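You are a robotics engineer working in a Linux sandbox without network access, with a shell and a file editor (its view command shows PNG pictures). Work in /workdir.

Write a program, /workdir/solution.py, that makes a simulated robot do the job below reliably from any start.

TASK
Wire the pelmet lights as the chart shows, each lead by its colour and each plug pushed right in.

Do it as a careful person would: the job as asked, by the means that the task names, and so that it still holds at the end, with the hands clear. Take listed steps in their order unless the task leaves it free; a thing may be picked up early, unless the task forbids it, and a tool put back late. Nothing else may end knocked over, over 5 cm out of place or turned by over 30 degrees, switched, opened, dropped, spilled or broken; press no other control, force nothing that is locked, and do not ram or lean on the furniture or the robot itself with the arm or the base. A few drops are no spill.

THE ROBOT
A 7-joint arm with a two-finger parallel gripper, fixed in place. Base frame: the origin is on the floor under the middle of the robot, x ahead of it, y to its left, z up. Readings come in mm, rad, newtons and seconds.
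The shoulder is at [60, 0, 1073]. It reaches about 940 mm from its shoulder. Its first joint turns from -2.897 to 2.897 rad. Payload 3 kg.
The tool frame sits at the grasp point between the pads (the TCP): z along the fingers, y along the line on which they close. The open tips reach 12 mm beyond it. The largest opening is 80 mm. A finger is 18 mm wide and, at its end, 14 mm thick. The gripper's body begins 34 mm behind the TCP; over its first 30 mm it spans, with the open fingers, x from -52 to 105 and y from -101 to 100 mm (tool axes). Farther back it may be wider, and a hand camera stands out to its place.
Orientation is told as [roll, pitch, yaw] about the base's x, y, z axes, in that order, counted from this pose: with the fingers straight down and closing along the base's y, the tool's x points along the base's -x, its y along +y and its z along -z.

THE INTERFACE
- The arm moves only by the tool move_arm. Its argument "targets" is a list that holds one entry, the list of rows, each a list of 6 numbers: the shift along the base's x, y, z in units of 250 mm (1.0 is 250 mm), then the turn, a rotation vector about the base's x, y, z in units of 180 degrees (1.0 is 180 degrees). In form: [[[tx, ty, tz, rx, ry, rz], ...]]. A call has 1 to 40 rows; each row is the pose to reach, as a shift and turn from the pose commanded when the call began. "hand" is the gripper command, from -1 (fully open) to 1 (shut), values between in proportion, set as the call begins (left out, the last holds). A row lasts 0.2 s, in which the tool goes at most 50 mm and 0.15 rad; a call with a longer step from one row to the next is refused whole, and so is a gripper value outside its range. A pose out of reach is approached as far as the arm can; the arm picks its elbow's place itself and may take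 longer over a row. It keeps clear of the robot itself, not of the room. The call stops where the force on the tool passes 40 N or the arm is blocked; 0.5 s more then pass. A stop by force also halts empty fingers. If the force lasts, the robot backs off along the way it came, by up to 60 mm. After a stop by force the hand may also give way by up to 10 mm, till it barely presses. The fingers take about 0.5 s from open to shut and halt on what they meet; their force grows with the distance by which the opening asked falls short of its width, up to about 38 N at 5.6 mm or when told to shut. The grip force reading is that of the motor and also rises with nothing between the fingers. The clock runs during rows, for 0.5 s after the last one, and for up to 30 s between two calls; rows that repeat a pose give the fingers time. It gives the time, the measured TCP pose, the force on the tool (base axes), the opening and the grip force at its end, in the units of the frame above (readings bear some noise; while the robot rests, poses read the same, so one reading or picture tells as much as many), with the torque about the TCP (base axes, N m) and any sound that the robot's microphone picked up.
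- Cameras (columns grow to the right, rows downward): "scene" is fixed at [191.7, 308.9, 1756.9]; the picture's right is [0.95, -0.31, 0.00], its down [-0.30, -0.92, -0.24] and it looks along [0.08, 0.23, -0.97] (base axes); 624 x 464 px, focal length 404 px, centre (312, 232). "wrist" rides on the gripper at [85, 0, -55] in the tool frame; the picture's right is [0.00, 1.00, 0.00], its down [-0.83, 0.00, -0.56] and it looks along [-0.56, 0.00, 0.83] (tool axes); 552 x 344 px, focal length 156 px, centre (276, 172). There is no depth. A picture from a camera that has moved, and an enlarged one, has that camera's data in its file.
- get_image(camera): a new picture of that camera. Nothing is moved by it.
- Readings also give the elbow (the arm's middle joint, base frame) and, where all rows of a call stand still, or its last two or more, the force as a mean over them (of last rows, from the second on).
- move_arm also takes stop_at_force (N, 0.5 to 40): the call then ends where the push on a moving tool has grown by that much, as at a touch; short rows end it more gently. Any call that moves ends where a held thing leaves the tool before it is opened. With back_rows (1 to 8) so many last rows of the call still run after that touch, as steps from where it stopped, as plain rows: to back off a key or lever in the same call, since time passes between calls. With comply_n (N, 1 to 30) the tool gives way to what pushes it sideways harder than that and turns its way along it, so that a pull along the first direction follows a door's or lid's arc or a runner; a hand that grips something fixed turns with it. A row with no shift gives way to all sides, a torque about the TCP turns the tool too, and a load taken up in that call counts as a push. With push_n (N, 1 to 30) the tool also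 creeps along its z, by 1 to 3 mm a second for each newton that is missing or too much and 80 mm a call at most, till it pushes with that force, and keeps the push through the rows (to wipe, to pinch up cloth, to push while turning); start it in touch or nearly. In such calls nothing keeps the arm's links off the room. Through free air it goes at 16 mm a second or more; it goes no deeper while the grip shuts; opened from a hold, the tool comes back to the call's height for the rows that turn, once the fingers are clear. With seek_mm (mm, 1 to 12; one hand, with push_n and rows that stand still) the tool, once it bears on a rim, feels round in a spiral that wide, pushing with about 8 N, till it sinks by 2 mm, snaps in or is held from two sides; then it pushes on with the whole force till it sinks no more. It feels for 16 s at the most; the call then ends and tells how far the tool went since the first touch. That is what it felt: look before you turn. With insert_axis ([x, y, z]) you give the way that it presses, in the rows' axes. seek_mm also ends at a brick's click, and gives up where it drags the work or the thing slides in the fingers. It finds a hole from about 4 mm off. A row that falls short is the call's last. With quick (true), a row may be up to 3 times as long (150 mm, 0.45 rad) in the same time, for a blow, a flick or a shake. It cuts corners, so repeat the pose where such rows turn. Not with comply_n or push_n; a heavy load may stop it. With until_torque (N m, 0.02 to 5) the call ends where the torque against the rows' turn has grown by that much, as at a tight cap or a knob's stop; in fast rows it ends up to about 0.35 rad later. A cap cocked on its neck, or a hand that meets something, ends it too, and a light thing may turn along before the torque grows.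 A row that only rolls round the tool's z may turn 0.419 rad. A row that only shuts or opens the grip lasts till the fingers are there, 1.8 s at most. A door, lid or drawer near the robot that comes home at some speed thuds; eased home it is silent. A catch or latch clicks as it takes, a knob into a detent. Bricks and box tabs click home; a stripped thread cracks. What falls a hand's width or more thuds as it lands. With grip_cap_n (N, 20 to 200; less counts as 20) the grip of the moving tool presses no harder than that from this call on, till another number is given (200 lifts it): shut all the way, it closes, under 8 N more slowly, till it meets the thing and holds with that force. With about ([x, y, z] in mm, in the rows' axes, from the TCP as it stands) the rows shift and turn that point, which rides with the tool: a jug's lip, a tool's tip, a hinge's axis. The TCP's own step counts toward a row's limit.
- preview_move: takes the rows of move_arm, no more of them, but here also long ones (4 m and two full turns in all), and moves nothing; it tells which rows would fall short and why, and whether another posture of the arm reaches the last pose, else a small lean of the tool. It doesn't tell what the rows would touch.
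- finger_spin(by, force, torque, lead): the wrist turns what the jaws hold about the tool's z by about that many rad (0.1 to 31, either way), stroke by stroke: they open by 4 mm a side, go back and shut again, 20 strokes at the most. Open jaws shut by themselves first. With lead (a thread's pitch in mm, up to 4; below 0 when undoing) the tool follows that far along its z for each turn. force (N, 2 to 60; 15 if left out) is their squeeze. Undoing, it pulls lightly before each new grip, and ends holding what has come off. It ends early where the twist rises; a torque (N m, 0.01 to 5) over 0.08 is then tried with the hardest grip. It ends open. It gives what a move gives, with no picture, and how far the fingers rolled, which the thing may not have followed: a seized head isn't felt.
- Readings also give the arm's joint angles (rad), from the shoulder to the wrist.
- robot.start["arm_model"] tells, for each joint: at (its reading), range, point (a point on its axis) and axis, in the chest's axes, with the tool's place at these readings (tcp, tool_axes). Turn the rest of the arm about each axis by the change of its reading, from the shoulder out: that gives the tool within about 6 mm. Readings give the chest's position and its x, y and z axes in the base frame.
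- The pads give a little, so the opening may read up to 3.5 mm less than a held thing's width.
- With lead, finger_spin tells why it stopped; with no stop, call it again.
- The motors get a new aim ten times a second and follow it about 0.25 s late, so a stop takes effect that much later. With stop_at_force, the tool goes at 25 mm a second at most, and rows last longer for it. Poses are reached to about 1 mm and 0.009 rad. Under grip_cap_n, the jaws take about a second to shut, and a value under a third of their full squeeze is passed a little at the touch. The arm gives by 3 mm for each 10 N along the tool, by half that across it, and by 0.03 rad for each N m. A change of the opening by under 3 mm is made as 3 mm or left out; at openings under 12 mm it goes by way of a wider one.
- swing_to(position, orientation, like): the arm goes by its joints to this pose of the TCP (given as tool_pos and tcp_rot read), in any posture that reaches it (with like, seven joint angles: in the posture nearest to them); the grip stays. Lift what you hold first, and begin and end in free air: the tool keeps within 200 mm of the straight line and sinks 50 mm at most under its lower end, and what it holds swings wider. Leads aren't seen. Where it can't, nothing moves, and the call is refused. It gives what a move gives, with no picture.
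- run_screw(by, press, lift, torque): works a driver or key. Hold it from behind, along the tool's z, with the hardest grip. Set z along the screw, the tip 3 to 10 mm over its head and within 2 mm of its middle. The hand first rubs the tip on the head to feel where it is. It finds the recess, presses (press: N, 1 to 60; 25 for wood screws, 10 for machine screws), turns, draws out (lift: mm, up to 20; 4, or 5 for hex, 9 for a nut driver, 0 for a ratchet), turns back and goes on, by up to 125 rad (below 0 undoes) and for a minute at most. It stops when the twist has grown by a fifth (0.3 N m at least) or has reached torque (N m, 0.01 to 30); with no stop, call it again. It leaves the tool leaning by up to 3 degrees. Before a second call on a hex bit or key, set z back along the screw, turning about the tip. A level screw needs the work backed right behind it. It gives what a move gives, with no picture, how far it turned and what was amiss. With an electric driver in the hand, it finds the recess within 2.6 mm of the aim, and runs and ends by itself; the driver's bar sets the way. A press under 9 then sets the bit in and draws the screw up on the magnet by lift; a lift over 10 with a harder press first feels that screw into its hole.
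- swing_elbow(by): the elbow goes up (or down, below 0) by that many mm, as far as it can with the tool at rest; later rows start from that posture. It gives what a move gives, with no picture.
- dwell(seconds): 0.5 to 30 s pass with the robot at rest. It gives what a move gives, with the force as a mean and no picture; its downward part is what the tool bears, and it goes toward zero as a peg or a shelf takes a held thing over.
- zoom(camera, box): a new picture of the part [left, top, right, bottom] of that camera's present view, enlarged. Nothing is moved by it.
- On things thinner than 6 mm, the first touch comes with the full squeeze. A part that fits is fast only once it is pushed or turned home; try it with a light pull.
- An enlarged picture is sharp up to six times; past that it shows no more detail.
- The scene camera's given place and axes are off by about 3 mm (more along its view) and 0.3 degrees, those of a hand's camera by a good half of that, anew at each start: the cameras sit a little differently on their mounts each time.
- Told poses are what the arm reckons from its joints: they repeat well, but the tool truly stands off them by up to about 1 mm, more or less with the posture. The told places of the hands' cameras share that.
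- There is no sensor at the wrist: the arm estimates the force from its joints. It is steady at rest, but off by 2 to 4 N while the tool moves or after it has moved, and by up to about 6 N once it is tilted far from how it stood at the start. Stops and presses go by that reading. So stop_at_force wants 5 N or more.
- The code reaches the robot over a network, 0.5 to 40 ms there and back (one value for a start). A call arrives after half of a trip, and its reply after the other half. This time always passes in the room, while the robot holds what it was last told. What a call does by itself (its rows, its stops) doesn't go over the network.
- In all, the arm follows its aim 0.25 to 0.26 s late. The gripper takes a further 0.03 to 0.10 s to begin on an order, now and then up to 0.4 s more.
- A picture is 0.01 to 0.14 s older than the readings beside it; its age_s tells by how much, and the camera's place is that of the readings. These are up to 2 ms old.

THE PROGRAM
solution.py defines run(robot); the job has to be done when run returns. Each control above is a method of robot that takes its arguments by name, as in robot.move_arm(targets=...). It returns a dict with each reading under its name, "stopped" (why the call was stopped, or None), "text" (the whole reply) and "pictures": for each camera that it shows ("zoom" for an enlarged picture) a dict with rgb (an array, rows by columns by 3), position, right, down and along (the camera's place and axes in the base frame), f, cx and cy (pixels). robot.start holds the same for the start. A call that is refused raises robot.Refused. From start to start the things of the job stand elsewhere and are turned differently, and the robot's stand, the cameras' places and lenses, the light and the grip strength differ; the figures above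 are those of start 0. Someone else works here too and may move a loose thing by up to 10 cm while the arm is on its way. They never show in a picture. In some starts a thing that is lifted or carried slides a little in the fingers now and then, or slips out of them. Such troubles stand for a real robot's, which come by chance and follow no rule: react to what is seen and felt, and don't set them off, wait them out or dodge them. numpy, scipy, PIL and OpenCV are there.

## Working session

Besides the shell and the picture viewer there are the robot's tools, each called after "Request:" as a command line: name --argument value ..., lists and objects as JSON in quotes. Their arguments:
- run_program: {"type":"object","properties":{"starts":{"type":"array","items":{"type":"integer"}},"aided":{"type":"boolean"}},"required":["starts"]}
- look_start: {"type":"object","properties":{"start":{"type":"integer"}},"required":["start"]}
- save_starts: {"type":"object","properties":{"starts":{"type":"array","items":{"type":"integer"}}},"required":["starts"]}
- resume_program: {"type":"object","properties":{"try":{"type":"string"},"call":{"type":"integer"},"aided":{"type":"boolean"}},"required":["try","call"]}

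Start 0 reads:
time: 0.0
tool_pos: [402.9, 274.7, 1045.8]
tcp_rot: [0.0, 0.0, 0.0]
force: [0.0, 0.0, 0.0]
torque: [0.0, 0.0, 0.0]
opening: 79.9
grip_force: 0.2
joint angles: [0.656, -0.295, 0.017, 2.459, 0.007, 0.977, 0.67]
elbow: [49.1, -6.9, 1398.9]
chest position: [-0.0, -0.0, 1072.9]
chest axes: [[1.0, 0.0, 0.0], [0.0, 1.0, 0.0], [0.0, 0.0, 1.0]]
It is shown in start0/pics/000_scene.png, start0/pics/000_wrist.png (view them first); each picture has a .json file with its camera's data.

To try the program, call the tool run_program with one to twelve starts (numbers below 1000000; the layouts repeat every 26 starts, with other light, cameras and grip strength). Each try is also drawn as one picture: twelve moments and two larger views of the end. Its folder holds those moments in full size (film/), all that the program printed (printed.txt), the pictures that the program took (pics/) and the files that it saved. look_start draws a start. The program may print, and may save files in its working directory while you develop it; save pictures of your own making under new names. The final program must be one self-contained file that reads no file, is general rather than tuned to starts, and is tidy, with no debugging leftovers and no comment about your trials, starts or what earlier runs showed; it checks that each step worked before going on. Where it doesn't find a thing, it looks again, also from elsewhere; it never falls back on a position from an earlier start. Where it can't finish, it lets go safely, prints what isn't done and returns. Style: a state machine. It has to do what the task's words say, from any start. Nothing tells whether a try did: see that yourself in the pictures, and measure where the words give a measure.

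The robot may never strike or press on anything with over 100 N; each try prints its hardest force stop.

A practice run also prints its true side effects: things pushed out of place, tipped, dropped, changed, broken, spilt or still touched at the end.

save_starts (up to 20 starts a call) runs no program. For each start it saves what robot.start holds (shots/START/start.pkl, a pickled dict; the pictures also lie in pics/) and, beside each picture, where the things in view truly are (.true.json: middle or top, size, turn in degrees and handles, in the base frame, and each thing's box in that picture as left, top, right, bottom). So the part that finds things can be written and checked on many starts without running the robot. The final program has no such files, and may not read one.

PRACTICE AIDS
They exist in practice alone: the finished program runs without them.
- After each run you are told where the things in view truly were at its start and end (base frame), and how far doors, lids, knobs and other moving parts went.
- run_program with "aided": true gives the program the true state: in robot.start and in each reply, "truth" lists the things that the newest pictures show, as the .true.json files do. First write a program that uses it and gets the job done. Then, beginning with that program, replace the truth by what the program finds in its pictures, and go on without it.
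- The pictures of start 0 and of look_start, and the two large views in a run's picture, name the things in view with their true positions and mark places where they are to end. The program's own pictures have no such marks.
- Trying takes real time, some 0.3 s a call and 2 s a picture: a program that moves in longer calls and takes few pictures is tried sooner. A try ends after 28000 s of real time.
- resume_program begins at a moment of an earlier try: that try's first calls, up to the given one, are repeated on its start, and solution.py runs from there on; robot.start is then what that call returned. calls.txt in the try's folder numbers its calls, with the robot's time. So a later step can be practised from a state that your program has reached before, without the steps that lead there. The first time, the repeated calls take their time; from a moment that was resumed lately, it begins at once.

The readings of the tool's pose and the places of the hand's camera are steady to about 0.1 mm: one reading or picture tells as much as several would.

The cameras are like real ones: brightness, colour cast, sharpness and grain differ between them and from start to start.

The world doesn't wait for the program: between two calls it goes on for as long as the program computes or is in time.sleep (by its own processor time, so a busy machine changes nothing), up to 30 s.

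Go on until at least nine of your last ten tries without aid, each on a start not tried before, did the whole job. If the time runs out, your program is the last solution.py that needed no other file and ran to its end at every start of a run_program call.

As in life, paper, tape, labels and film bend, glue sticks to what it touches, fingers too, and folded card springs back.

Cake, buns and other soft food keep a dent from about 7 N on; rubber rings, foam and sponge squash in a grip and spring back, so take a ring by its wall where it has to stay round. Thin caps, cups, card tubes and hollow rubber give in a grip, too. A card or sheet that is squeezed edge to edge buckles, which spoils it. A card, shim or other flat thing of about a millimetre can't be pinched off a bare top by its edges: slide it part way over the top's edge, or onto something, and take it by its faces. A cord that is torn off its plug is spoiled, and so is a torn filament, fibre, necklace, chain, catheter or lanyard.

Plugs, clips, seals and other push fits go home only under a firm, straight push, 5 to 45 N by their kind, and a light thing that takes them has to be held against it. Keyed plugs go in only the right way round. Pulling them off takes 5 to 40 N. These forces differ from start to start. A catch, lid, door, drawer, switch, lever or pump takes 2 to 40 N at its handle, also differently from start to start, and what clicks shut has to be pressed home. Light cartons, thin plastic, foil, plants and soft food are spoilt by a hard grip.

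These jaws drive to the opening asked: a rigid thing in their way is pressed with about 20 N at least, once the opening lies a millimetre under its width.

```bash
cd /workdir && ls -laR . | head -50 && cat start0/pics/*.json
```

```text
.:
total 16
drwxr-xr-x  4 agent agent 4096 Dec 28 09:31 .
drwxr-xr-x 22 root  root  4096 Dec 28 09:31 ..
drwxr-xr-x  2 agent agent 4096 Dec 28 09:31 pics
drwxr-xr-x  3 agent agent 4096 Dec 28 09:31 start0

./pics:
total 8
drwxr-xr-x 2 agent agent 4096 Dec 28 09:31 .
drwxr-xr-x 4 agent agent 4096 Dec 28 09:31 ..

./start0:
total 12
drwxr-xr-x 3 agent agent 4096 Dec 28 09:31 .
drwxr-xr-x 4 agent agent 4096 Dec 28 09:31 ..
drwxr-xr-x 2 agent agent 4096 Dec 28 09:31 pics

./start0/pics:
total 760
drwxr-xr-x 2 agent agent   4096 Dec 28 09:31 .
drwxr-xr-x 3 agent agent   4096 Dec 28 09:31 ..
-rw-r--r-- 1 agent agent    194 Jan  1  1970 000_scene.json
-rw-r--r-- 1 agent agent 455803 Jan  1  1970 000_scene.png
-rw-r--r-- 1 agent agent    192 Jan  1  1970 000_wrist.json
-rw-r--r-- 1 agent agent 301680 Jan  1  1970 000_wrist.png
{"position": [191.7, 308.9, 1756.9], "right": [0.9494, -0.3142, 0.0], "down": [-0.305, -0.9218, -0.2394], "along": [0.0752, 0.2273, -0.9709], "f": 403.9, "cx": 312.0, "cy": 232.0, "age_s": 0.05}{"position": [317.8, 275.8, 1102.4], "right": [-0.0004, 1.0, 0.0014], "down": [0.8279, -0.0005, 0.561], "along": [0.561, 0.0013, -0.8279], "f": 156.1, "cx": 276.0, "cy": 172.0, "age_s": 0.022}
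```

View /workdir/start0/pics/000_scene.png

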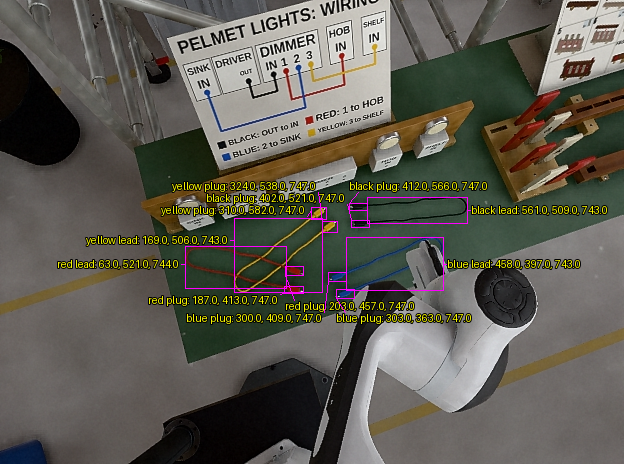

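View /workdir/start0/pics/000_wrist.png

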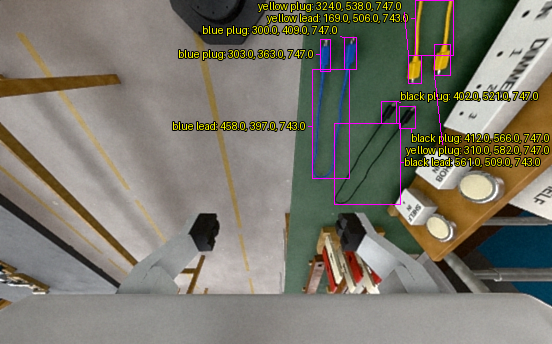

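Request:
save_starts --starts '[0,1,2,3,4,5,6,7,8,9,10,11,12]'

```text
shots/0: start.pkl, pics/000_scene.true.json, pics/000_wrist.true.json
shots/1: start.pkl, pics/000_scene.true.json, pics/000_wrist.true.json
shots/2: start.pkl, pics/000_scene.true.json, pics/000_wrist.true.json
shots/3: start.pkl, pics/000_scene.true.json, pics/000_wrist.true.json
shots/4: start.pkl, pics/000_scene.true.json, pics/000_wrist.true.json
shots/5: start.pkl, pics/000_scene.true.json, pics/000_wrist.true.json
shots/6: start.pkl, pics/000_scene.true.json, pics/000_wrist.true.json
shots/7: start.pkl, pics/000_scene.true.json, pics/000_wrist.true.json
shots/8: start.pkl, pics/000_scene.true.json, pics/000_wrist.true.json
shots/9: start.pkl, pics/000_scene.true.json, pics/000_wrist.true.json
shots/10: start.pkl, pics/000_scene.true.json, pics/000_wrist.true.json
shots/11: start.pkl, pics/000_scene.true.json, pics/000_wrist.true.json
shots/12: start.pkl, pics/000_scene.true.json, pics/000_wrist.true.json
```

```bash
cd /workdir && python3 -c "
import sys, numpy, scipy, PIL, cv2
print(sys.version, numpy.__version__, scipy.__version__, PIL.__version__, cv2.__version__)"; nproc; free -g; pip list 2>/dev/null; fc-list | head -30
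```

```text
3.13.15 (main, Aug  5 2026, 12:25:43) [GCC 15.3.0] 2.3.5 1.16.1 12.3.0 4.12.0
2
               total        used        free      shared  buff/cache   available
Mem:               3           0           3           0           0           3
Swap:              0           0           0bash: fc-list: command not found
```

Request:
save_starts --starts '[13,14,15,16,17,18,19]'

```text
shots/13: start.pkl, pics/000_scene.true.json, pics/000_wrist.true.json
shots/14: start.pkl, pics/000_scene.true.json, pics/000_wrist.true.json
shots/15: start.pkl, pics/000_scene.true.json, pics/000_wrist.true.json
shots/16: start.pkl, pics/000_scene.true.json, pics/000_wrist.true.json
shots/17: start.pkl, pics/000_scene.true.json, pics/000_wrist.true.json
shots/18: start.pkl, pics/000_scene.true.json, pics/000_wrist.true.json
shots/19: start.pkl, pics/000_scene.true.json, pics/000_wrist.true.json
```

```bash
cd /workdir && ls -R shots/0 && cat shots/0/pics/000_scene.true.json && echo && python3 -c "
import pickle
d=pickle.load(open('shots/0/start.pkl','rb'))
for k,v in d.items():
    if k=='pictures':
        for c,p in v.items(): print(c,{a:(b if a!='rgb' else b.shape) for a,b in p.items()})
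    else: print(k,':',v)
"
```

```text
shots/0:
pics
start.pkl

shots/0/pics:
000_scene.json
000_scene.png
000_scene.true.json
000_wrist.json
000_wrist.png
000_wrist.true.json
{"time_s": 0.0, "things": [{"name": "black lead", "centre": [561.0, 509.0, 743.0], "corners": [[433.0, 561.0, 747.0], [423.0, 516.0, 747.0], [676.0, 465.0, 742.0], [682.0, 498.0, 742.0]], "top_z": 747.0, "box": [367, 197, 467, 223]}, {"name": "black plug", "centre": [402.0, 521.0, 747.0], "size": [14.0, 14.0, 48.0], "yaw": -76.0, "tilt": 90, "foot_top_z": [740.0, 754.0], "box": [351, 220, 369, 227]}, {"name": "black plug", "centre": [412.0, 566.0, 747.0], "size": [14.0, 14.0, 48.0], "yaw": 79.0, "tilt": 90, "foot_top_z": [740.0, 754.0], "box": [349, 203, 367, 210]}, {"name": "red lead", "centre": [63.0, 521.0, 744.0], "corners": [[-30.0, 595.0, 742.0], [-50.0, 570.0, 742.0], [168.0, 424.0, 747.0], [186.0, 470.0, 747.0]], "top_z": 748.0, "box": [185, 246, 286, 288]}, {"name": "red plug", "centre": [187.0, 413.0, 747.0], "size": [14.0, 14.0, 48.0], "yaw": 171.0, "tilt": 90, "foot_top_z": [740.0, 754.0], "box": [284, 286, 303, 293]}, {"name": "red plug", "centre": [203.0, 457.0, 747.0], "size": [14.0, 14.0, 48.0], "yaw": -40.0, "tilt": 89, "foot_top_z": [740.0, 755.0], "box": [285, 266, 303, 275]}, {"name": "blue lead", "centre": [458.0, 397.0, 743.0], "corners": [[576.0, 420.0, 742.0], [321.0, 411.0, 747.0], [325.0, 365.0, 747.0], [576.0, 386.0, 742.0]], "top_z": 747.0, "box": [346, 237, 443, 290]}, {"name": "blue plug", "centre": [303.0, 363.0, 747.0], "size": [14.0, 14.0, 48.0], "yaw": -95.0, "tilt": 90, "foot_top_z": [740.0, 754.0], "box": [336, 289, 354, 298]}, {"name": "blue plug", "centre": [300.0, 409.0, 747.0], "size": [14.0, 14.0, 48.0], "yaw": -80.0, "tilt": 90, "foot_top_z": [740.0, 754.0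], "box": [328, 272, 346, 281]}, {"name": "yellow lead", "centre": [169.0, 506.0, 743.0], "corners": [[289.0, 575.0, 747.0], [53.0, 483.0, 742.0], [66.0, 448.0, 745.0], [303.0, 531.0, 747.0]], "top_z": 747.0, "box": [234, 218, 322, 292]}, {"name": "yellow plug", "centre": [324.0, 538.0, 747.0], "size": [14.0, 14.0, 48.0], "yaw": 108.0, "tilt": 90, "foot_top_z": [740.0, 754.0], "box": [322, 221, 337, 232]}, {"name": "yellow plug", "centre": [310.0, 582.0, 747.0], "size": [14.0, 14.0, 48.0], "yaw": 115.0, "tilt": 90, "foot_top_z": [740.0, 754.0], "box": [311, 207, 326, 219]}]}
stopped : None
text : time: 0.0
tool_pos: [402.9, 274.7, 1045.8]
tcp_rot: [0.0, 0.0, 0.0]
force: [0.0, 0.0, 0.0]
torque: [0.0, 0.0, 0.0]
opening: 79.9
grip_force: 0.2
joint angles: [0.656, -0.295, 0.017, 2.459, 0.007, 0.977, 0.67]
elbow: [49.1, -6.9, 1398.9]
chest position: [-0.0, -0.0, 1072.9]
chest axes: [[1.0, 0.0, 0.0], [0.0, 1.0, 0.0], [0.0, 0.0, 1.0]]
time : 0.0
tool_pos : [402.9, 274.7, 1045.8]
tcp_rot : [0.0, 0.0, 0.0]
force : [0.0, 0.0, 0.0]
torque : [0.0, 0.0, 0.0]
opening : 79.9
grip_force : 0.2
joint angles : [0.656, -0.295, 0.017, 2.459, 0.007, 0.977, 0.67]
elbow : [49.1, -6.9, 1398.9]
chest position : [-0.0, -0.0, 1072.9]
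chest axes : [[1.0, 0.0, 0.0], [0.0, 1.0, 0.0], [0.0, 0.0, 1.0]]
scene {'position': array([ 191.7,  308.9, 1756.9]), 'right': array([ 0.9494, -0.3142,  0.    ]), 'down': array([-0.305 , -0.9218, -0.2394]), 'along': array([ 0.0752,  0.2273, -0.9709]), 'f': 403.9, 'cx': 312.0, 'cy': 232.0, 'age_s': 0.05, 'rgb': (464, 624, 3)}
wrist {'position': array([ 317.8,  275.8, 1102.4]), 'right': array([-4.0e-04,  1.0e+00,  1.4e-03]), 'down': array([ 8.279e-01, -5.000e-04,  5.610e-01]), 'along': array([ 0.561 ,  0.0013, -0.8279]), 'f': 156.1, 'cx': 276.0, 'cy': 172.0, 'age_s': 0.022, 'rgb': (344, 552, 3)}
arm_model : {'at': [0.65677, -0.29496, 0.01833, 2.45969, 0.00646, 0.97669, 0.6709], 'range': [[-2.86234, 2.86234], [-1.72788, 1.72788], [-2.86234, 2.86234], [0.10472, 3.03687], [-2.86234, 2.86234], [-0.57596, 3.12414], [-3.64774, 2.07694]], 'point': [[60.0, 0.0, 0.0], [60.0, 0.0, 0.0], [-12.8, -56.1, 302.3], [48.8, -6.7, 326.3], [334.0, 220.2, 179.8], [334.0, 220.2, 179.8], [402.9, 274.9, 72.8]], 'axis': [[0.0, 0.0, 1.0], [-0.6106, 0.792, 0.0], [-0.2303, -0.1775, 0.9568], [-0.6244, 0.7811, -0.0053], [0.6492, 0.5151, -0.5596], [-0.6215, 0.7834, 0.0001], [0.0001, 0.0002, -1.0]], 'slides': [False, False, False, False, False, False, False], 'tcp': [402.9, 274.9, -27.2], 'tool_axes': [[-1.0, 0.0002, -0.0001], [0.0002, 1.0, 0.0002], [0.0001, 0.0002, -1.0]]}
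```

Request:
save_starts --starts '[20,21,22,23,24,25]'

```text
shots/20: start.pkl, pics/000_scene.true.json, pics/000_wrist.true.json
shots/21: start.pkl, pics/000_scene.true.json, pics/000_wrist.true.json
shots/22: start.pkl, pics/000_scene.true.json, pics/000_wrist.true.json
shots/23: start.pkl, pics/000_scene.true.json, pics/000_wrist.true.json
shots/24: start.pkl, pics/000_scene.true.json, pics/000_wrist.true.json
shots/25: start.pkl, pics/000_scene.true.json, pics/000_wrist.true.json
```

```bash
cd /workdir && mkdir -p dev && cat > dev/mont.py <<'E'
import sys, cv2, numpy as np
def mont(files, out, cols=3, scale=1.0, labels=None):
    ims=[cv2.imread(f) if isinstance(f,str) else f for f in files]
    ims=[cv2.resize(i,None,fx=scale,fy=scale,interpolation=cv2.INTER_CUBIC if scale>1 else cv2.INTER_AREA) for i in ims]
    h=max(i.shape[0] for i in ims); w=max(i.shape[1] for i in ims)
    rows=(len(ims)+cols-1)//cols
    M=np.zeros((rows*h,cols*w,3),np.uint8)
    for k,i in enumerate(ims):
        if i.ndim==2: i=cv2.cvtColor(i,cv2.COLOR_GRAY2BGR)
        i=i.copy()
        if labels: cv2.putText(i,str(labels[k]),(5,20),0,0.6,(255,0,255),2)
        M[(k//cols)*h:(k//cols)*h+i.shape[0],(k%cols)*w:(k%cols)*w+i.shape[1]]=i
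    cv2.imwrite(out,M)
E
python3 -c "
import sys; sys.path.insert(0,'dev')
from mont import *
mont([f'shots/{i}/pics/000_scene.png' for i in range(0,9)],'dev/m0.png',3,1,list(range(9)))
mont([f'shots/{i}/pics/000_scene.png' for i in range(9,18)],'dev/m1.png',3,1,list(range(9,18)))
"
```

```text
(no output)
```

View /workdir/dev/m0.png

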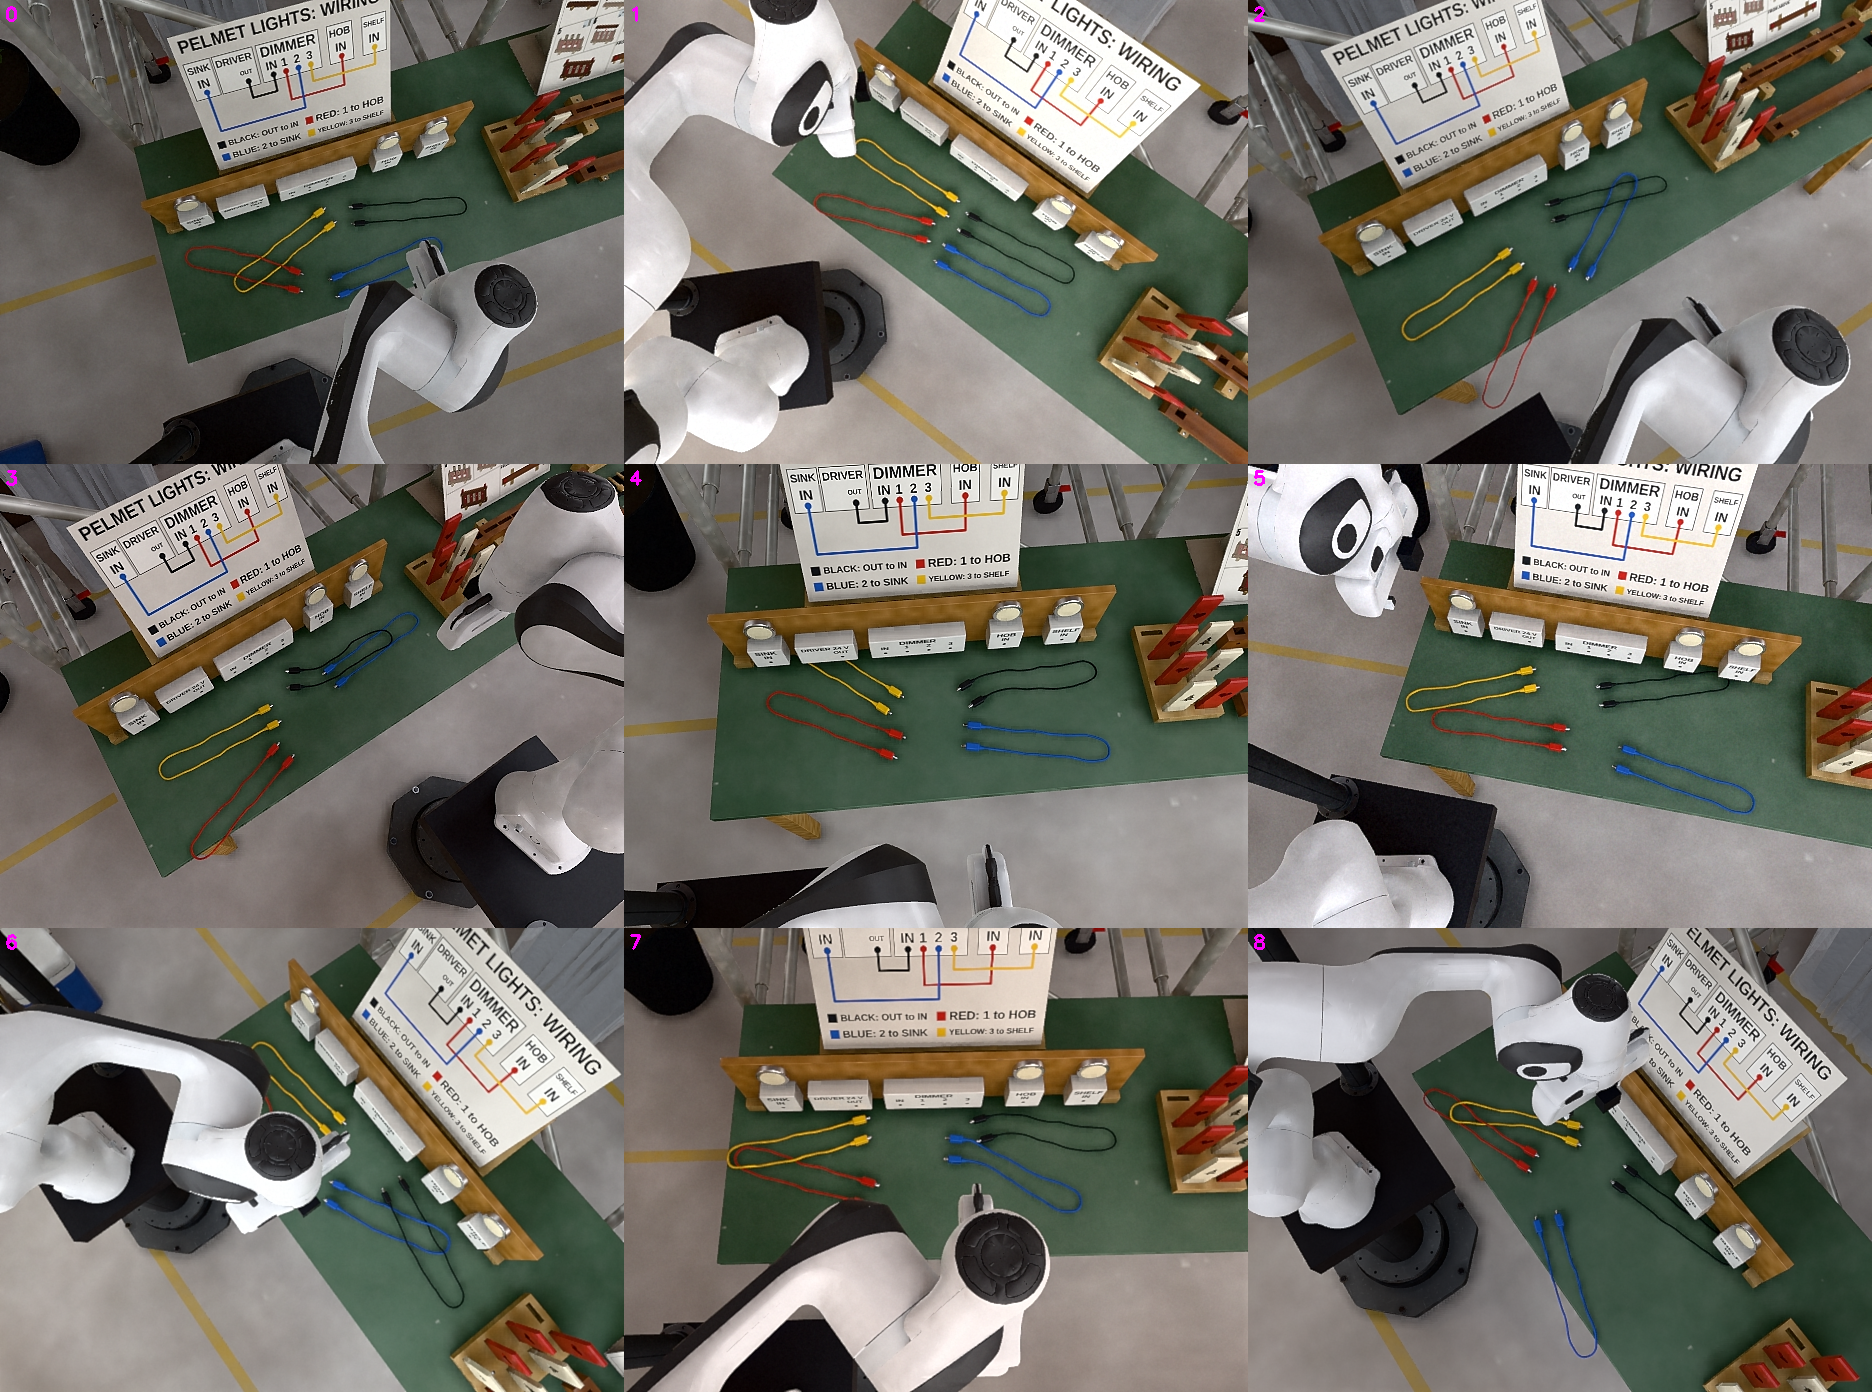

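```bash
cd /workdir && python3 -c "
import sys; sys.path.insert(0,'dev')
from mont import *
mont([f'shots/{i}/pics/000_scene.png' for i in range(18,26)],'dev/m2.png',3,1,list(range(18,26)))
"
```

```text
(no output)
```

View /workdir/dev/m1.png

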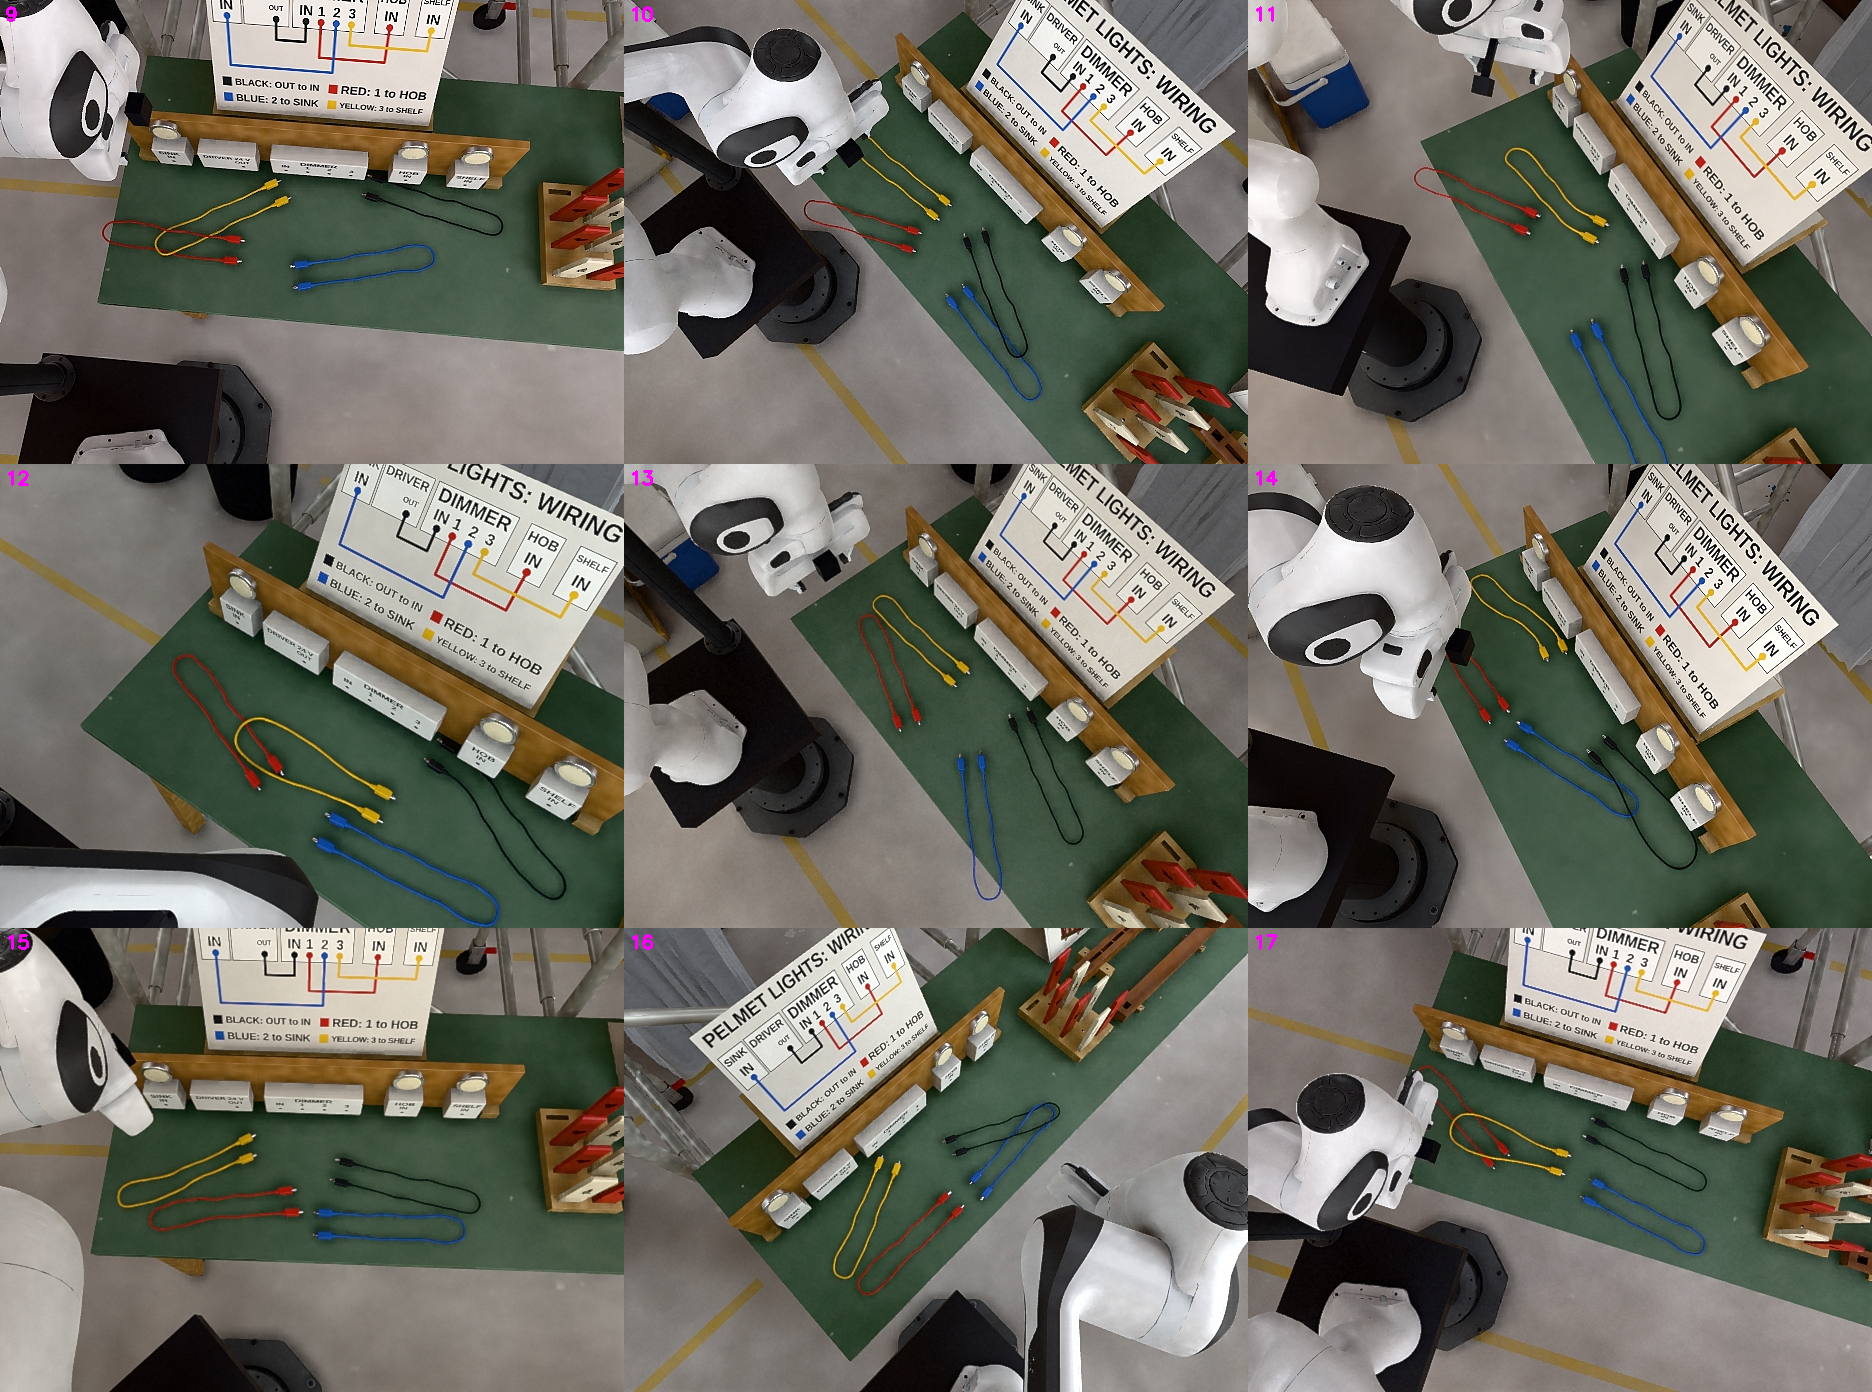

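View /workdir/dev/m2.png

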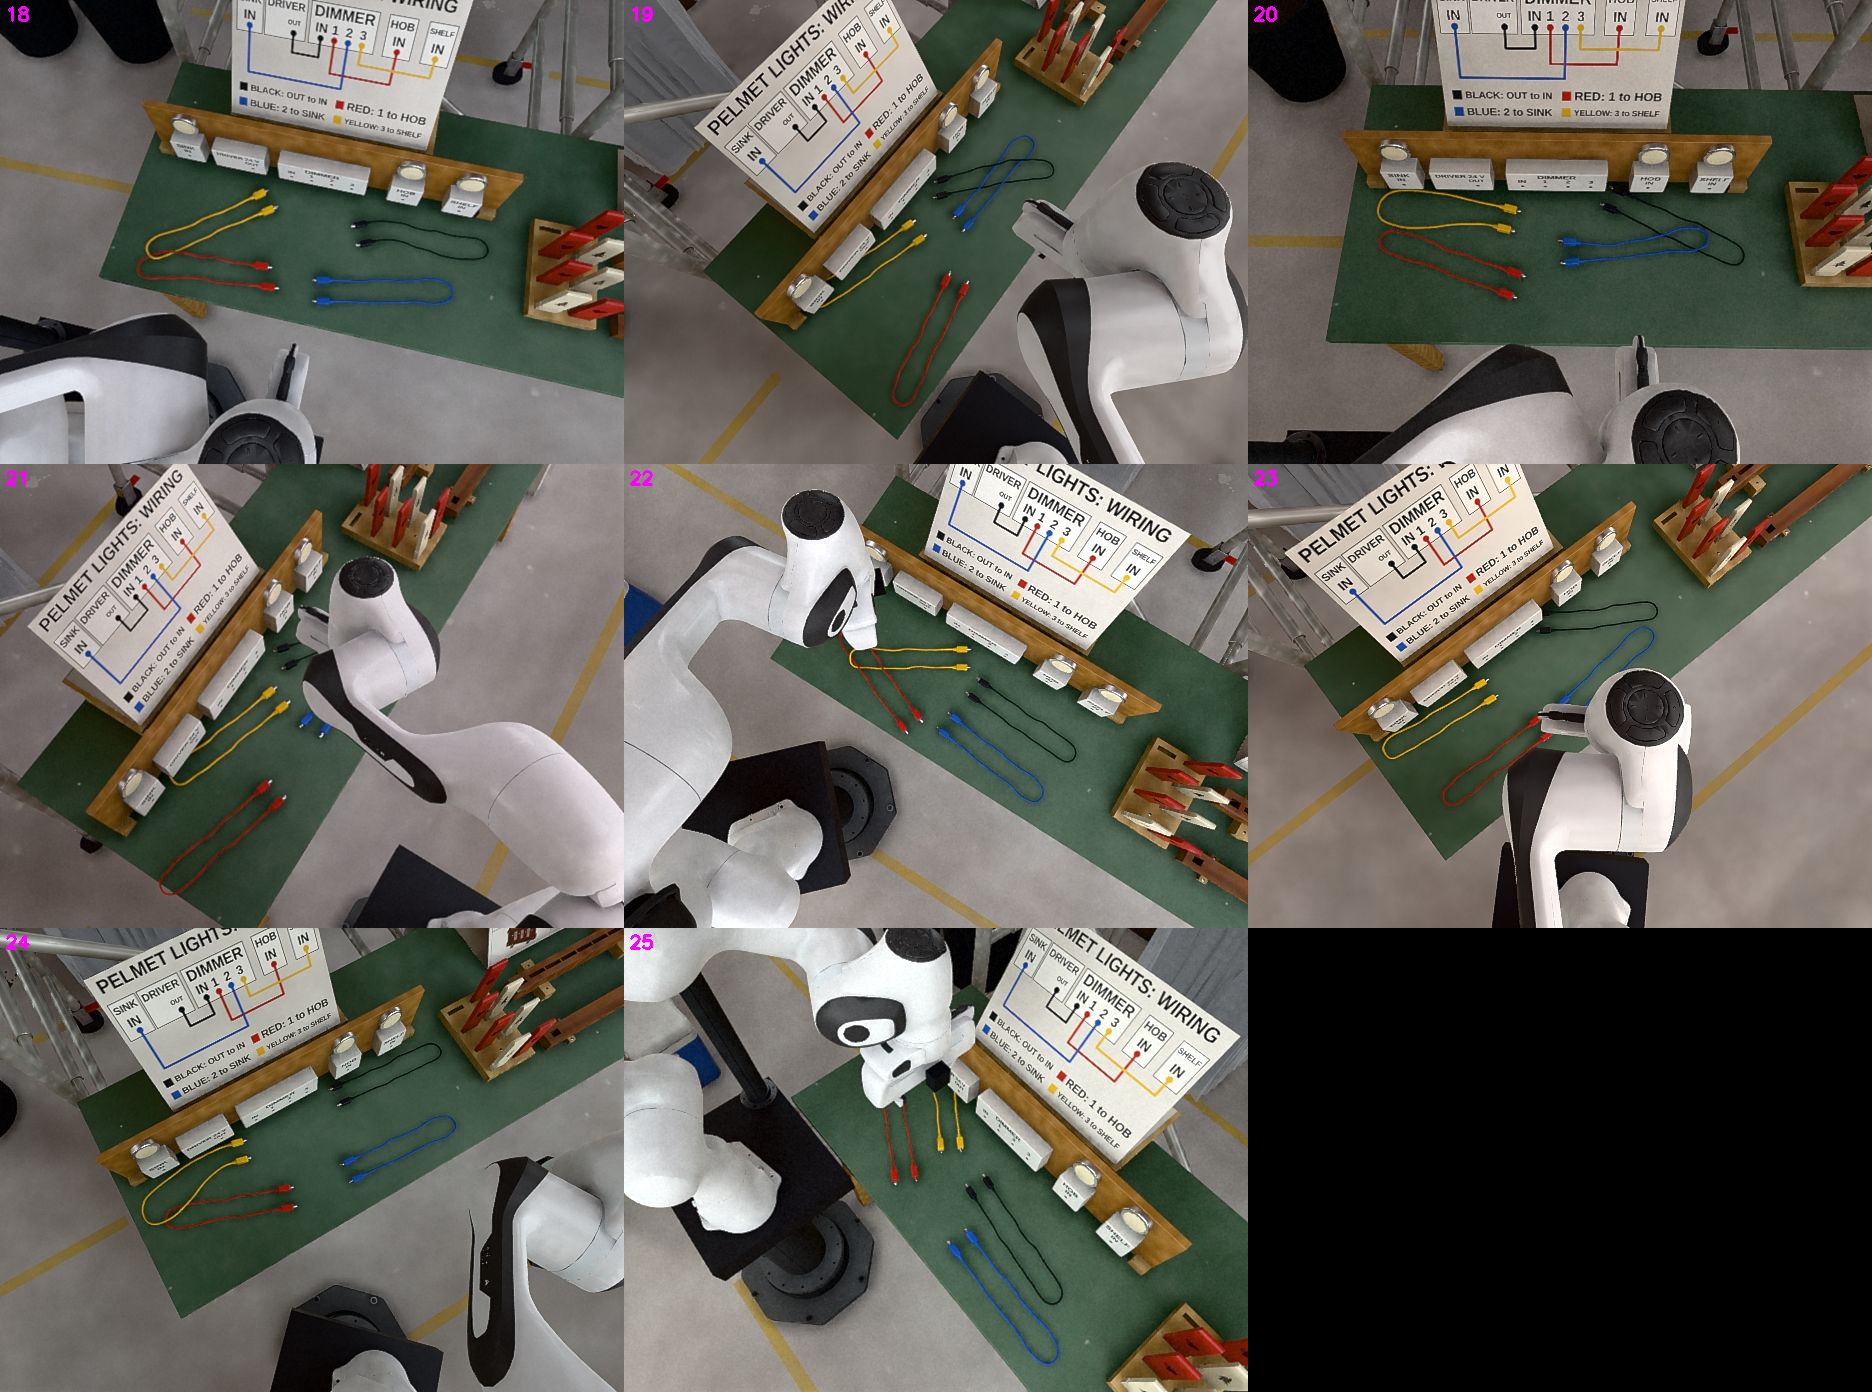

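```bash
cd /workdir && cat > dev/starts.py <<'E'
import pickle, json, numpy as np
for i in range(26):
    d=pickle.load(open(f'shots/{i}/start.pkl','rb'))
    t=json.load(open(f'shots/{i}/pics/000_scene.true.json'))['things']
    pl=[x for x in t if 'plug' in x['name']]
    c=np.mean([x['centre'] for x in pl],0) if pl else None
    s=d['pictures']['scene'];w=d['pictures']['wrist']
    print(i,'tool',d['tool_pos'],d['tcp_rot'],'chest',d['chest position'][2],'n',len(pl),np.round(c),'cam',s['position'],s['f'],w['f'],s['rgb'].shape,w['rgb'].shape, np.round(w['position']-d['tool_pos']), set(x['name'] for x in t if 'plug' not in x['name'] and 'lead' not in x['name']))
E
python3 dev/starts.py
```

```text
0 tool [402.9, 274.7, 1045.8] [0.0, 0.0, 0.0] chest 1072.9 n 8 [305. 481. 747.] cam [ 191.7  308.9 1756.9] 403.9 156.1 (464, 624, 3) (344, 552, 3) [-85.   1.  57.] set()
1 tool [345.8, 439.3, 1090.8] [0.0, 0.0, 0.0] chest 1073.0 n 8 [504. 247. 747.] cam [ 460.8  129.8 1770.9] 416.3 156.1 (464, 624, 3) (344, 552, 3) [-84.   0.  57.] {'wiring chart'}
2 tool [388.2, 82.8, 1052.3] [0.0, -0.002, 0.0] chest 1072.8 n 8 [328. 466. 747.] cam [ 169.3  137.2 1725.8] 444.0 156.1 (464, 624, 3) (344, 552, 3) [-85.  -1.  57.] set()
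3 tool [377.5, 27.3, 1092.5] [0.0, 0.0, -0.002] chest 1072.8 n 8 [544. 312. 747.] cam [ 230.8  465.6 1706.4] 417.4 156.1 (464, 624, 3) (344, 552, 3) [-87.  -1.  56.] {'fir board', 'heart board'}
4 tool [371.9, 80.1, 1113.4] [0.0, 0.0, 0.0] chest 1073.2 n 8 [341. 495. 747.] cam [ 314.1  133.4 1760.6] 513.9 156.1 (464, 624, 3) (344, 552, 3) [-86.  -0.  56.] set()
5 tool [-6.4, 485.1, 1132.0] [0.0, 0.002, -0.002] chest 1072.8 n 8 [307. 439. 747.] cam [ 331.8   91.  1754.9] 476.7 156.1 (464, 624, 3) (344, 552, 3) [-85.  -1.  57.] set()
6 tool [408.3, 324.1, 1055.5] [-0.002, 0.002, 0.0] chest 1072.8 n 8 [393. 450. 747.] cam [ 514.5  285.1 1760.4] 440.2 156.1 (464, 624, 3) (344, 552, 3) [-85.  -1.  56.] {'wiring chart'}
7 tool [366.9, 241.9, 1103.8] [0.0, 0.0, 0.0] chest 1073.0 n 8 [286. 550. 747.] cam [ 317.7  192.7 1763.3] 515.8 156.1 (464, 624, 3) (344, 552, 3) [-85.   1.  56.] set()
8 tool [313.9, 463.5, 1124.2] [0.0, 0.0, 0.0] chest 1072.8 n 8 [302. 432. 747.] cam [ 647.4  168.4 2068.1] 637.4 156.1 (464, 624, 3) (344, 552, 3) [-85.   1.  57.] {'wiring chart'}
9 tool [37.7, 554.2, 1095.1] [0.0, 0.002, 0.002] chest 1073.1 n 8 [289. 526. 747.] cam [ 347.8  230.7 1779.9] 498.0 156.1 (464, 624, 3) (344, 552, 3) [-84.   0.  57.] {'wiring chart'}
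10 tool [120.7, 403.6, 1052.2] [0.0, 0.0, 0.0] chest 1072.9 n 8 [335. 463. 747.] cam [ 436.7  342.2 1756.1] 426.6 156.1 (464, 624, 3) (344, 552, 3) [-86.  -1.  57.] set()
11 tool [341.6, -344.9, 1091.1] [0.0, -0.002, 0.002] chest 1073.0 n 8 [ 180. -532.  747.] cam [-179.7 -575.9 1713.7] 488.7 156.1 (464, 624, 3) (344, 552, 3) [-85.   1.  56.] {'wiring chart'}
12 tool [478.4, 225.4, 1036.6] [0.0, 0.0, 0.0] chest 1073.0 n 8 [312. 545. 747.] cam [ 439.2  224.8 1726.4] 608.4 156.1 (464, 624, 3) (344, 552, 3) [-86.   1.  57.] set()
13 tool [51.1, 405.2, 1067.2] [0.002, 0.0, -0.002] chest 1072.9 n 8 [358. 496. 747.] cam [ 518.3  280.9 1754.8] 451.1 156.1 (464, 624, 3) (344, 552, 3) [-86.   0.  56.] set()
14 tool [332.1, 318.3, 1122.4] [0.0, 0.0, 0.0] chest 1073.2 n 8 [435. 425. 747.] cam [ 571.9   68.8 1724.9] 488.3 156.1 (464, 624, 3) (344, 552, 3) [-86.  -1.  56.] set()
15 tool [311.5, 465.3, 1106.9] [0.002, -0.002, 0.0] chest 1073.0 n 8 [482. 265. 747.] cam [ 294.5   27.2 1747.4] 505.4 156.1 (464, 624, 3) (344, 552, 3) [-84.  -1.  56.] {'wiring chart'}
16 tool [356.2, 145.4, 1108.6] [0.0, 0.0, 0.0] chest 1073.0 n 8 [331. 429. 747.] cam [ 133.2  256.7 1720. ] 408.5 156.1 (464, 624, 3) (344, 552, 3) [-85.  -1.  56.] set()
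17 tool [90.2, 380.8, 1052.2] [0.0, 0.002, 0.003] chest 1073.0 n 8 [314. 482. 747.] cam [ 360.9  326.6 1787.5] 448.1 156.1 (464, 624, 3) (344, 552, 3) [-84.  -1.  57.] set()
18 tool [373.2, 125.0, 1127.3] [0.0, 0.0, 0.0] chest 1072.9 n 8 [318. 484. 747.] cam [ 402.2  172.6 1757. ] 474.1 156.1 (464, 624, 3) (344, 552, 3) [-85.  -1.  56.] set()
19 tool [332.4, 232.0, 1140.2] [0.0, 0.0, 0.0] chest 1073.0 n 8 [367. 479. 747.] cam [ 127.2  306.6 1726.8] 424.9 156.1 (464, 624, 3) (344, 552, 3) [-86.  -1.  57.] set()
20 tool [364.3, 194.3, 1112.1] [0.0, 0.0, 0.0] chest 1072.9 n 8 [266. 589. 747.] cam [ 282.6  193.6 1742.1] 528.7 156.1 (464, 624, 3) (344, 552, 3) [-84.  -0.  56.] set()
21 tool [294.5, 428.7, 1107.6] [0.0, 0.0, 0.0] chest 1072.9 n 8 [271. 560. 747.] cam [-109.5  254.8 2068.8] 637.4 156.1 (464, 624, 3) (344, 552, 3) [-85.   1.  57.] {'wiring chart'}
22 tool [369.3, 420.7, 1051.2] [0.0, 0.0, 0.0] chest 1072.9 n 8 [506. 245. 747.] cam [ 443.3  133.3 1764.1] 412.4 156.1 (464, 624, 3) (344, 552, 3) [-85.  -0.  56.] {'wiring chart'}
23 tool [433.9, 35.1, 1128.2] [0.0, 0.0, 0.0] chest 1073.0 n 8 [548. 183. 747.] cam [ 382.7  106.4 1779.8] 427.1 156.1 (464, 624, 3) (344, 552, 3) [-85.   1.  56.] set()
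24 tool [453.7, -116.1, 1067.9] [0.0, 0.0, -0.003] chest 1072.8 n 8 [522. 279. 747.] cam [ 264.1  191.4 1768.3] 436.1 156.1 (464, 624, 3) (344, 552, 3) [-86.  -0.  57.] set()
25 tool [240.8, 372.0, 1052.6] [-0.002, 0.0, 0.002] chest 1073.2 n 8 [322. 373. 747.] cam [ 606.3  106.4 1706.4] 462.7 156.1 (464, 624, 3) (344, 552, 3) [-84.  -1.  57.] {'wiring chart'}
```

Request:
look_start --start 12

```text
time: 0.0
tool_pos: [478.4, 225.4, 1036.6]
tcp_rot: [0.0, 0.0, 0.0]
force: [0.0, 0.0, 0.0]
torque: [0.0, 0.0, 0.0]
opening: 80.0
grip_force: 0.1
joint angles: [0.494, -0.175, 0.0, 2.361, 0.0, 0.955, 0.496]
elbow: [83.1, 13.0, 1398.9]
chest position: [0.1, -0.1, 1073.0]
chest axes: [[1.0, 0.0, 0.0], [0.0, 1.0, 0.0], [0.0, 0.0, 1.0]]
pictures: runs/004_start12/pics/000_scene.png, runs/004_start12/pics/000_wrist.png
```

View /workdir/runs/004_start12/pics/000_scene.png

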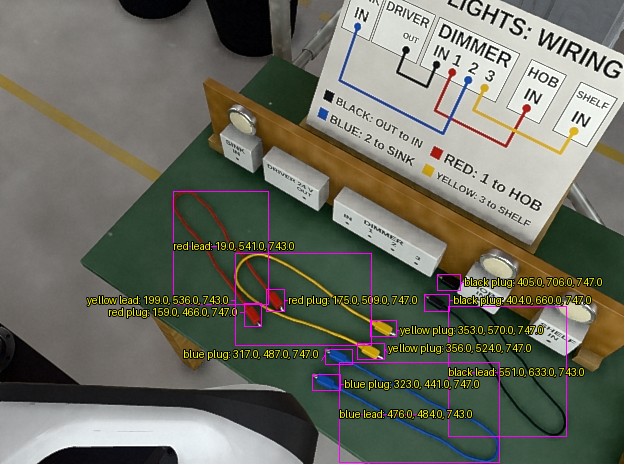

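```bash
cd /workdir && grep -o '{"name": "wiring chart[^}]*}' shots/*/pics/*.true.json; cat shots/*/pics/*.true.json | grep -o '"name": "[^"]*"' | sort | uniq -c
```

```text
shots/1/pics/000_scene.true.json:{"name": "wiring chart", "centre": [731.0, 483.0, 1013.0], "size": [420.0, 193.0, 265.0], "yaw": -45.0, "tilt": 0, "foot_top_z": [880.0, 1145.0], "box": [309, 0, 577, 193]}
shots/1/pics/000_wrist.true.json:{"name": "wiring chart", "centre": [731.0, 483.0, 1013.0], "size": [420.0, 193.0, 265.0], "yaw": -45.0, "tilt": 0, "foot_top_z": [880.0, 1145.0], "box": [226, 199, 382, 299]}
shots/11/pics/000_scene.true.json:{"name": "wiring chart", "centre": [413.0, -731.0, 1013.0], "size": [420.0, 193.0, 265.0], "yaw": -135.0, "tilt": 0, "foot_top_z": [880.0, 1145.0], "box": [368, 0, 624, 267]}
shots/11/pics/000_wrist.true.json:{"name": "wiring chart", "centre": [413.0, -731.0, 1013.0], "size": [420.0, 193.0, 265.0], "yaw": -135.0, "tilt": 0, "foot_top_z": [880.0, 1145.0], "box": [0, 77, 198, 304]}
shots/15/pics/000_scene.true.json:{"name": "wiring chart", "centre": [731.0, 483.0, 1013.0], "size": [420.0, 193.0, 265.0], "yaw": -45.0, "tilt": 0, "foot_top_z": [880.0, 1145.0], "box": [193, 0, 444, 128]}
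shots/15/pics/000_wrist.true.json:{"name": "wiring chart", "centre": [731.0, 483.0, 1013.0], "size": [420.0, 193.0, 265.0], "yaw": -45.0, "tilt": 0, "foot_top_z": [880.0, 1145.0], "box": [220, 204, 367, 300]}
shots/21/pics/000_scene.true.json:{"name": "wiring chart", "centre": [275.0, 859.0, 1013.0], "size": [420.0, 193.0, 265.0], "yaw": 0.0, "tilt": 0, "foot_top_z": [880.0, 1145.0], "box": [27, 0, 260, 262]}
shots/21/pics/000_wrist.true.json:{"name": "wiring chart", "centre": [275.0, 859.0, 1013.0], "size": [420.0, 193.0, 265.0], "yaw": 0.0, "tilt": 0, "foot_top_z": [880.0, 1145.0], "box": [412, 0, 552, 280]}
shots/22/pics/000_scene.true.json:{"name": "wiring chart", "centre": [731.0, 483.0, 1013.0], "size": [420.0, 193.0, 265.0], "yaw": -45.0, "tilt": 0, "foot_top_z": [880.0, 1145.0], "box": [300, 0, 567, 186]}
shots/22/pics/000_wrist.true.json:{"name": "wiring chart", "centre": [731.0, 483.0, 1013.0], "size": [420.0, 193.0, 265.0], "yaw": -45.0, "tilt": 0, "foot_top_z": [880.0, 1145.0], "box": [225, 203, 386, 299]}
shots/25/pics/000_scene.true.json:{"name": "wiring chart", "centre": [325.0, 709.0, 1013.0], "size": [420.0, 193.0, 265.0], "yaw": 0.0, "tilt": 0, "foot_top_z": [880.0, 1145.0], "box": [351, 0, 617, 237]}
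shots/25/pics/000_wrist.true.json:{"name": "wiring chart", "centre": [325.0, 709.0, 1013.0], "size": [420.0, 193.0, 265.0], "yaw": 0.0, "tilt": 0, "foot_top_z": [880.0, 1145.0], "box": [377, 9, 552, 314]}
shots/6/pics/000_scene.true.json:{"name": "wiring chart", "centre": [367.0, 757.0, 1013.0], "size": [420.0, 193.0, 265.0], "yaw": 0.0, "tilt": 0, "foot_top_z": [880.0, 1145.0], "box": [352, 0, 621, 239]}
shots/6/pics/000_wrist.true.json:{"name": "wiring chart", "centre": [367.0, 757.0, 1013.0], "size": [420.0, 193.0, 265.0], "yaw": 0.0, "tilt": 0, "foot_top_z": [880.0, 1145.0], "box": [440, 83, 552, 273]}
shots/8/pics/000_scene.true.json:{"name": "wiring chart", "centre": [325.0, 759.0, 1013.0], "size": [420.0, 193.0, 265.0], "yaw": 0.0, "tilt": 0, "foot_top_z": [880.0, 1145.0], "box": [379, 0, 600, 251]}
shots/8/pics/000_wrist.true.json:{"name": "wiring chart", "centre": [325.0, 759.0, 1013.0], "size": [420.0, 193.0, 265.0], "yaw": 0.0, "tilt": 0, "foot_top_z": [880.0, 1145.0], "box": [351, 0, 552, 312]}
shots/9/pics/000_scene.true.json:{"name": "wiring chart", "centre": [325.0, 809.0, 1013.0], "size": [420.0, 193.0, 265.0], "yaw": 0.0, "tilt": 0, "foot_top_z": [880.0, 1145.0], "box": [206, 0, 459, 126]}
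shots/9/pics/000_wrist.true.json:{"name": "wiring chart", "centre": [325.0, 809.0, 1013.0], "size": [420.0, 193.0, 265.0], "yaw": 0.0, "tilt": 0, "foot_top_z": [880.0, 1145.0], "box": [321, 163, 552, 313]}
     52 "name": "black lead"
    104 "name": "black plug"
     52 "name": "blue lead"
    104 "name": "blue plug"
      2 "name": "fir board"
      6 "name": "heart board"
     52 "name": "red lead"
    104 "name": "red plug"
     18 "name": "wiring chart"
     52 "name": "yellow lead"
    104 "name": "yellow plug"
```

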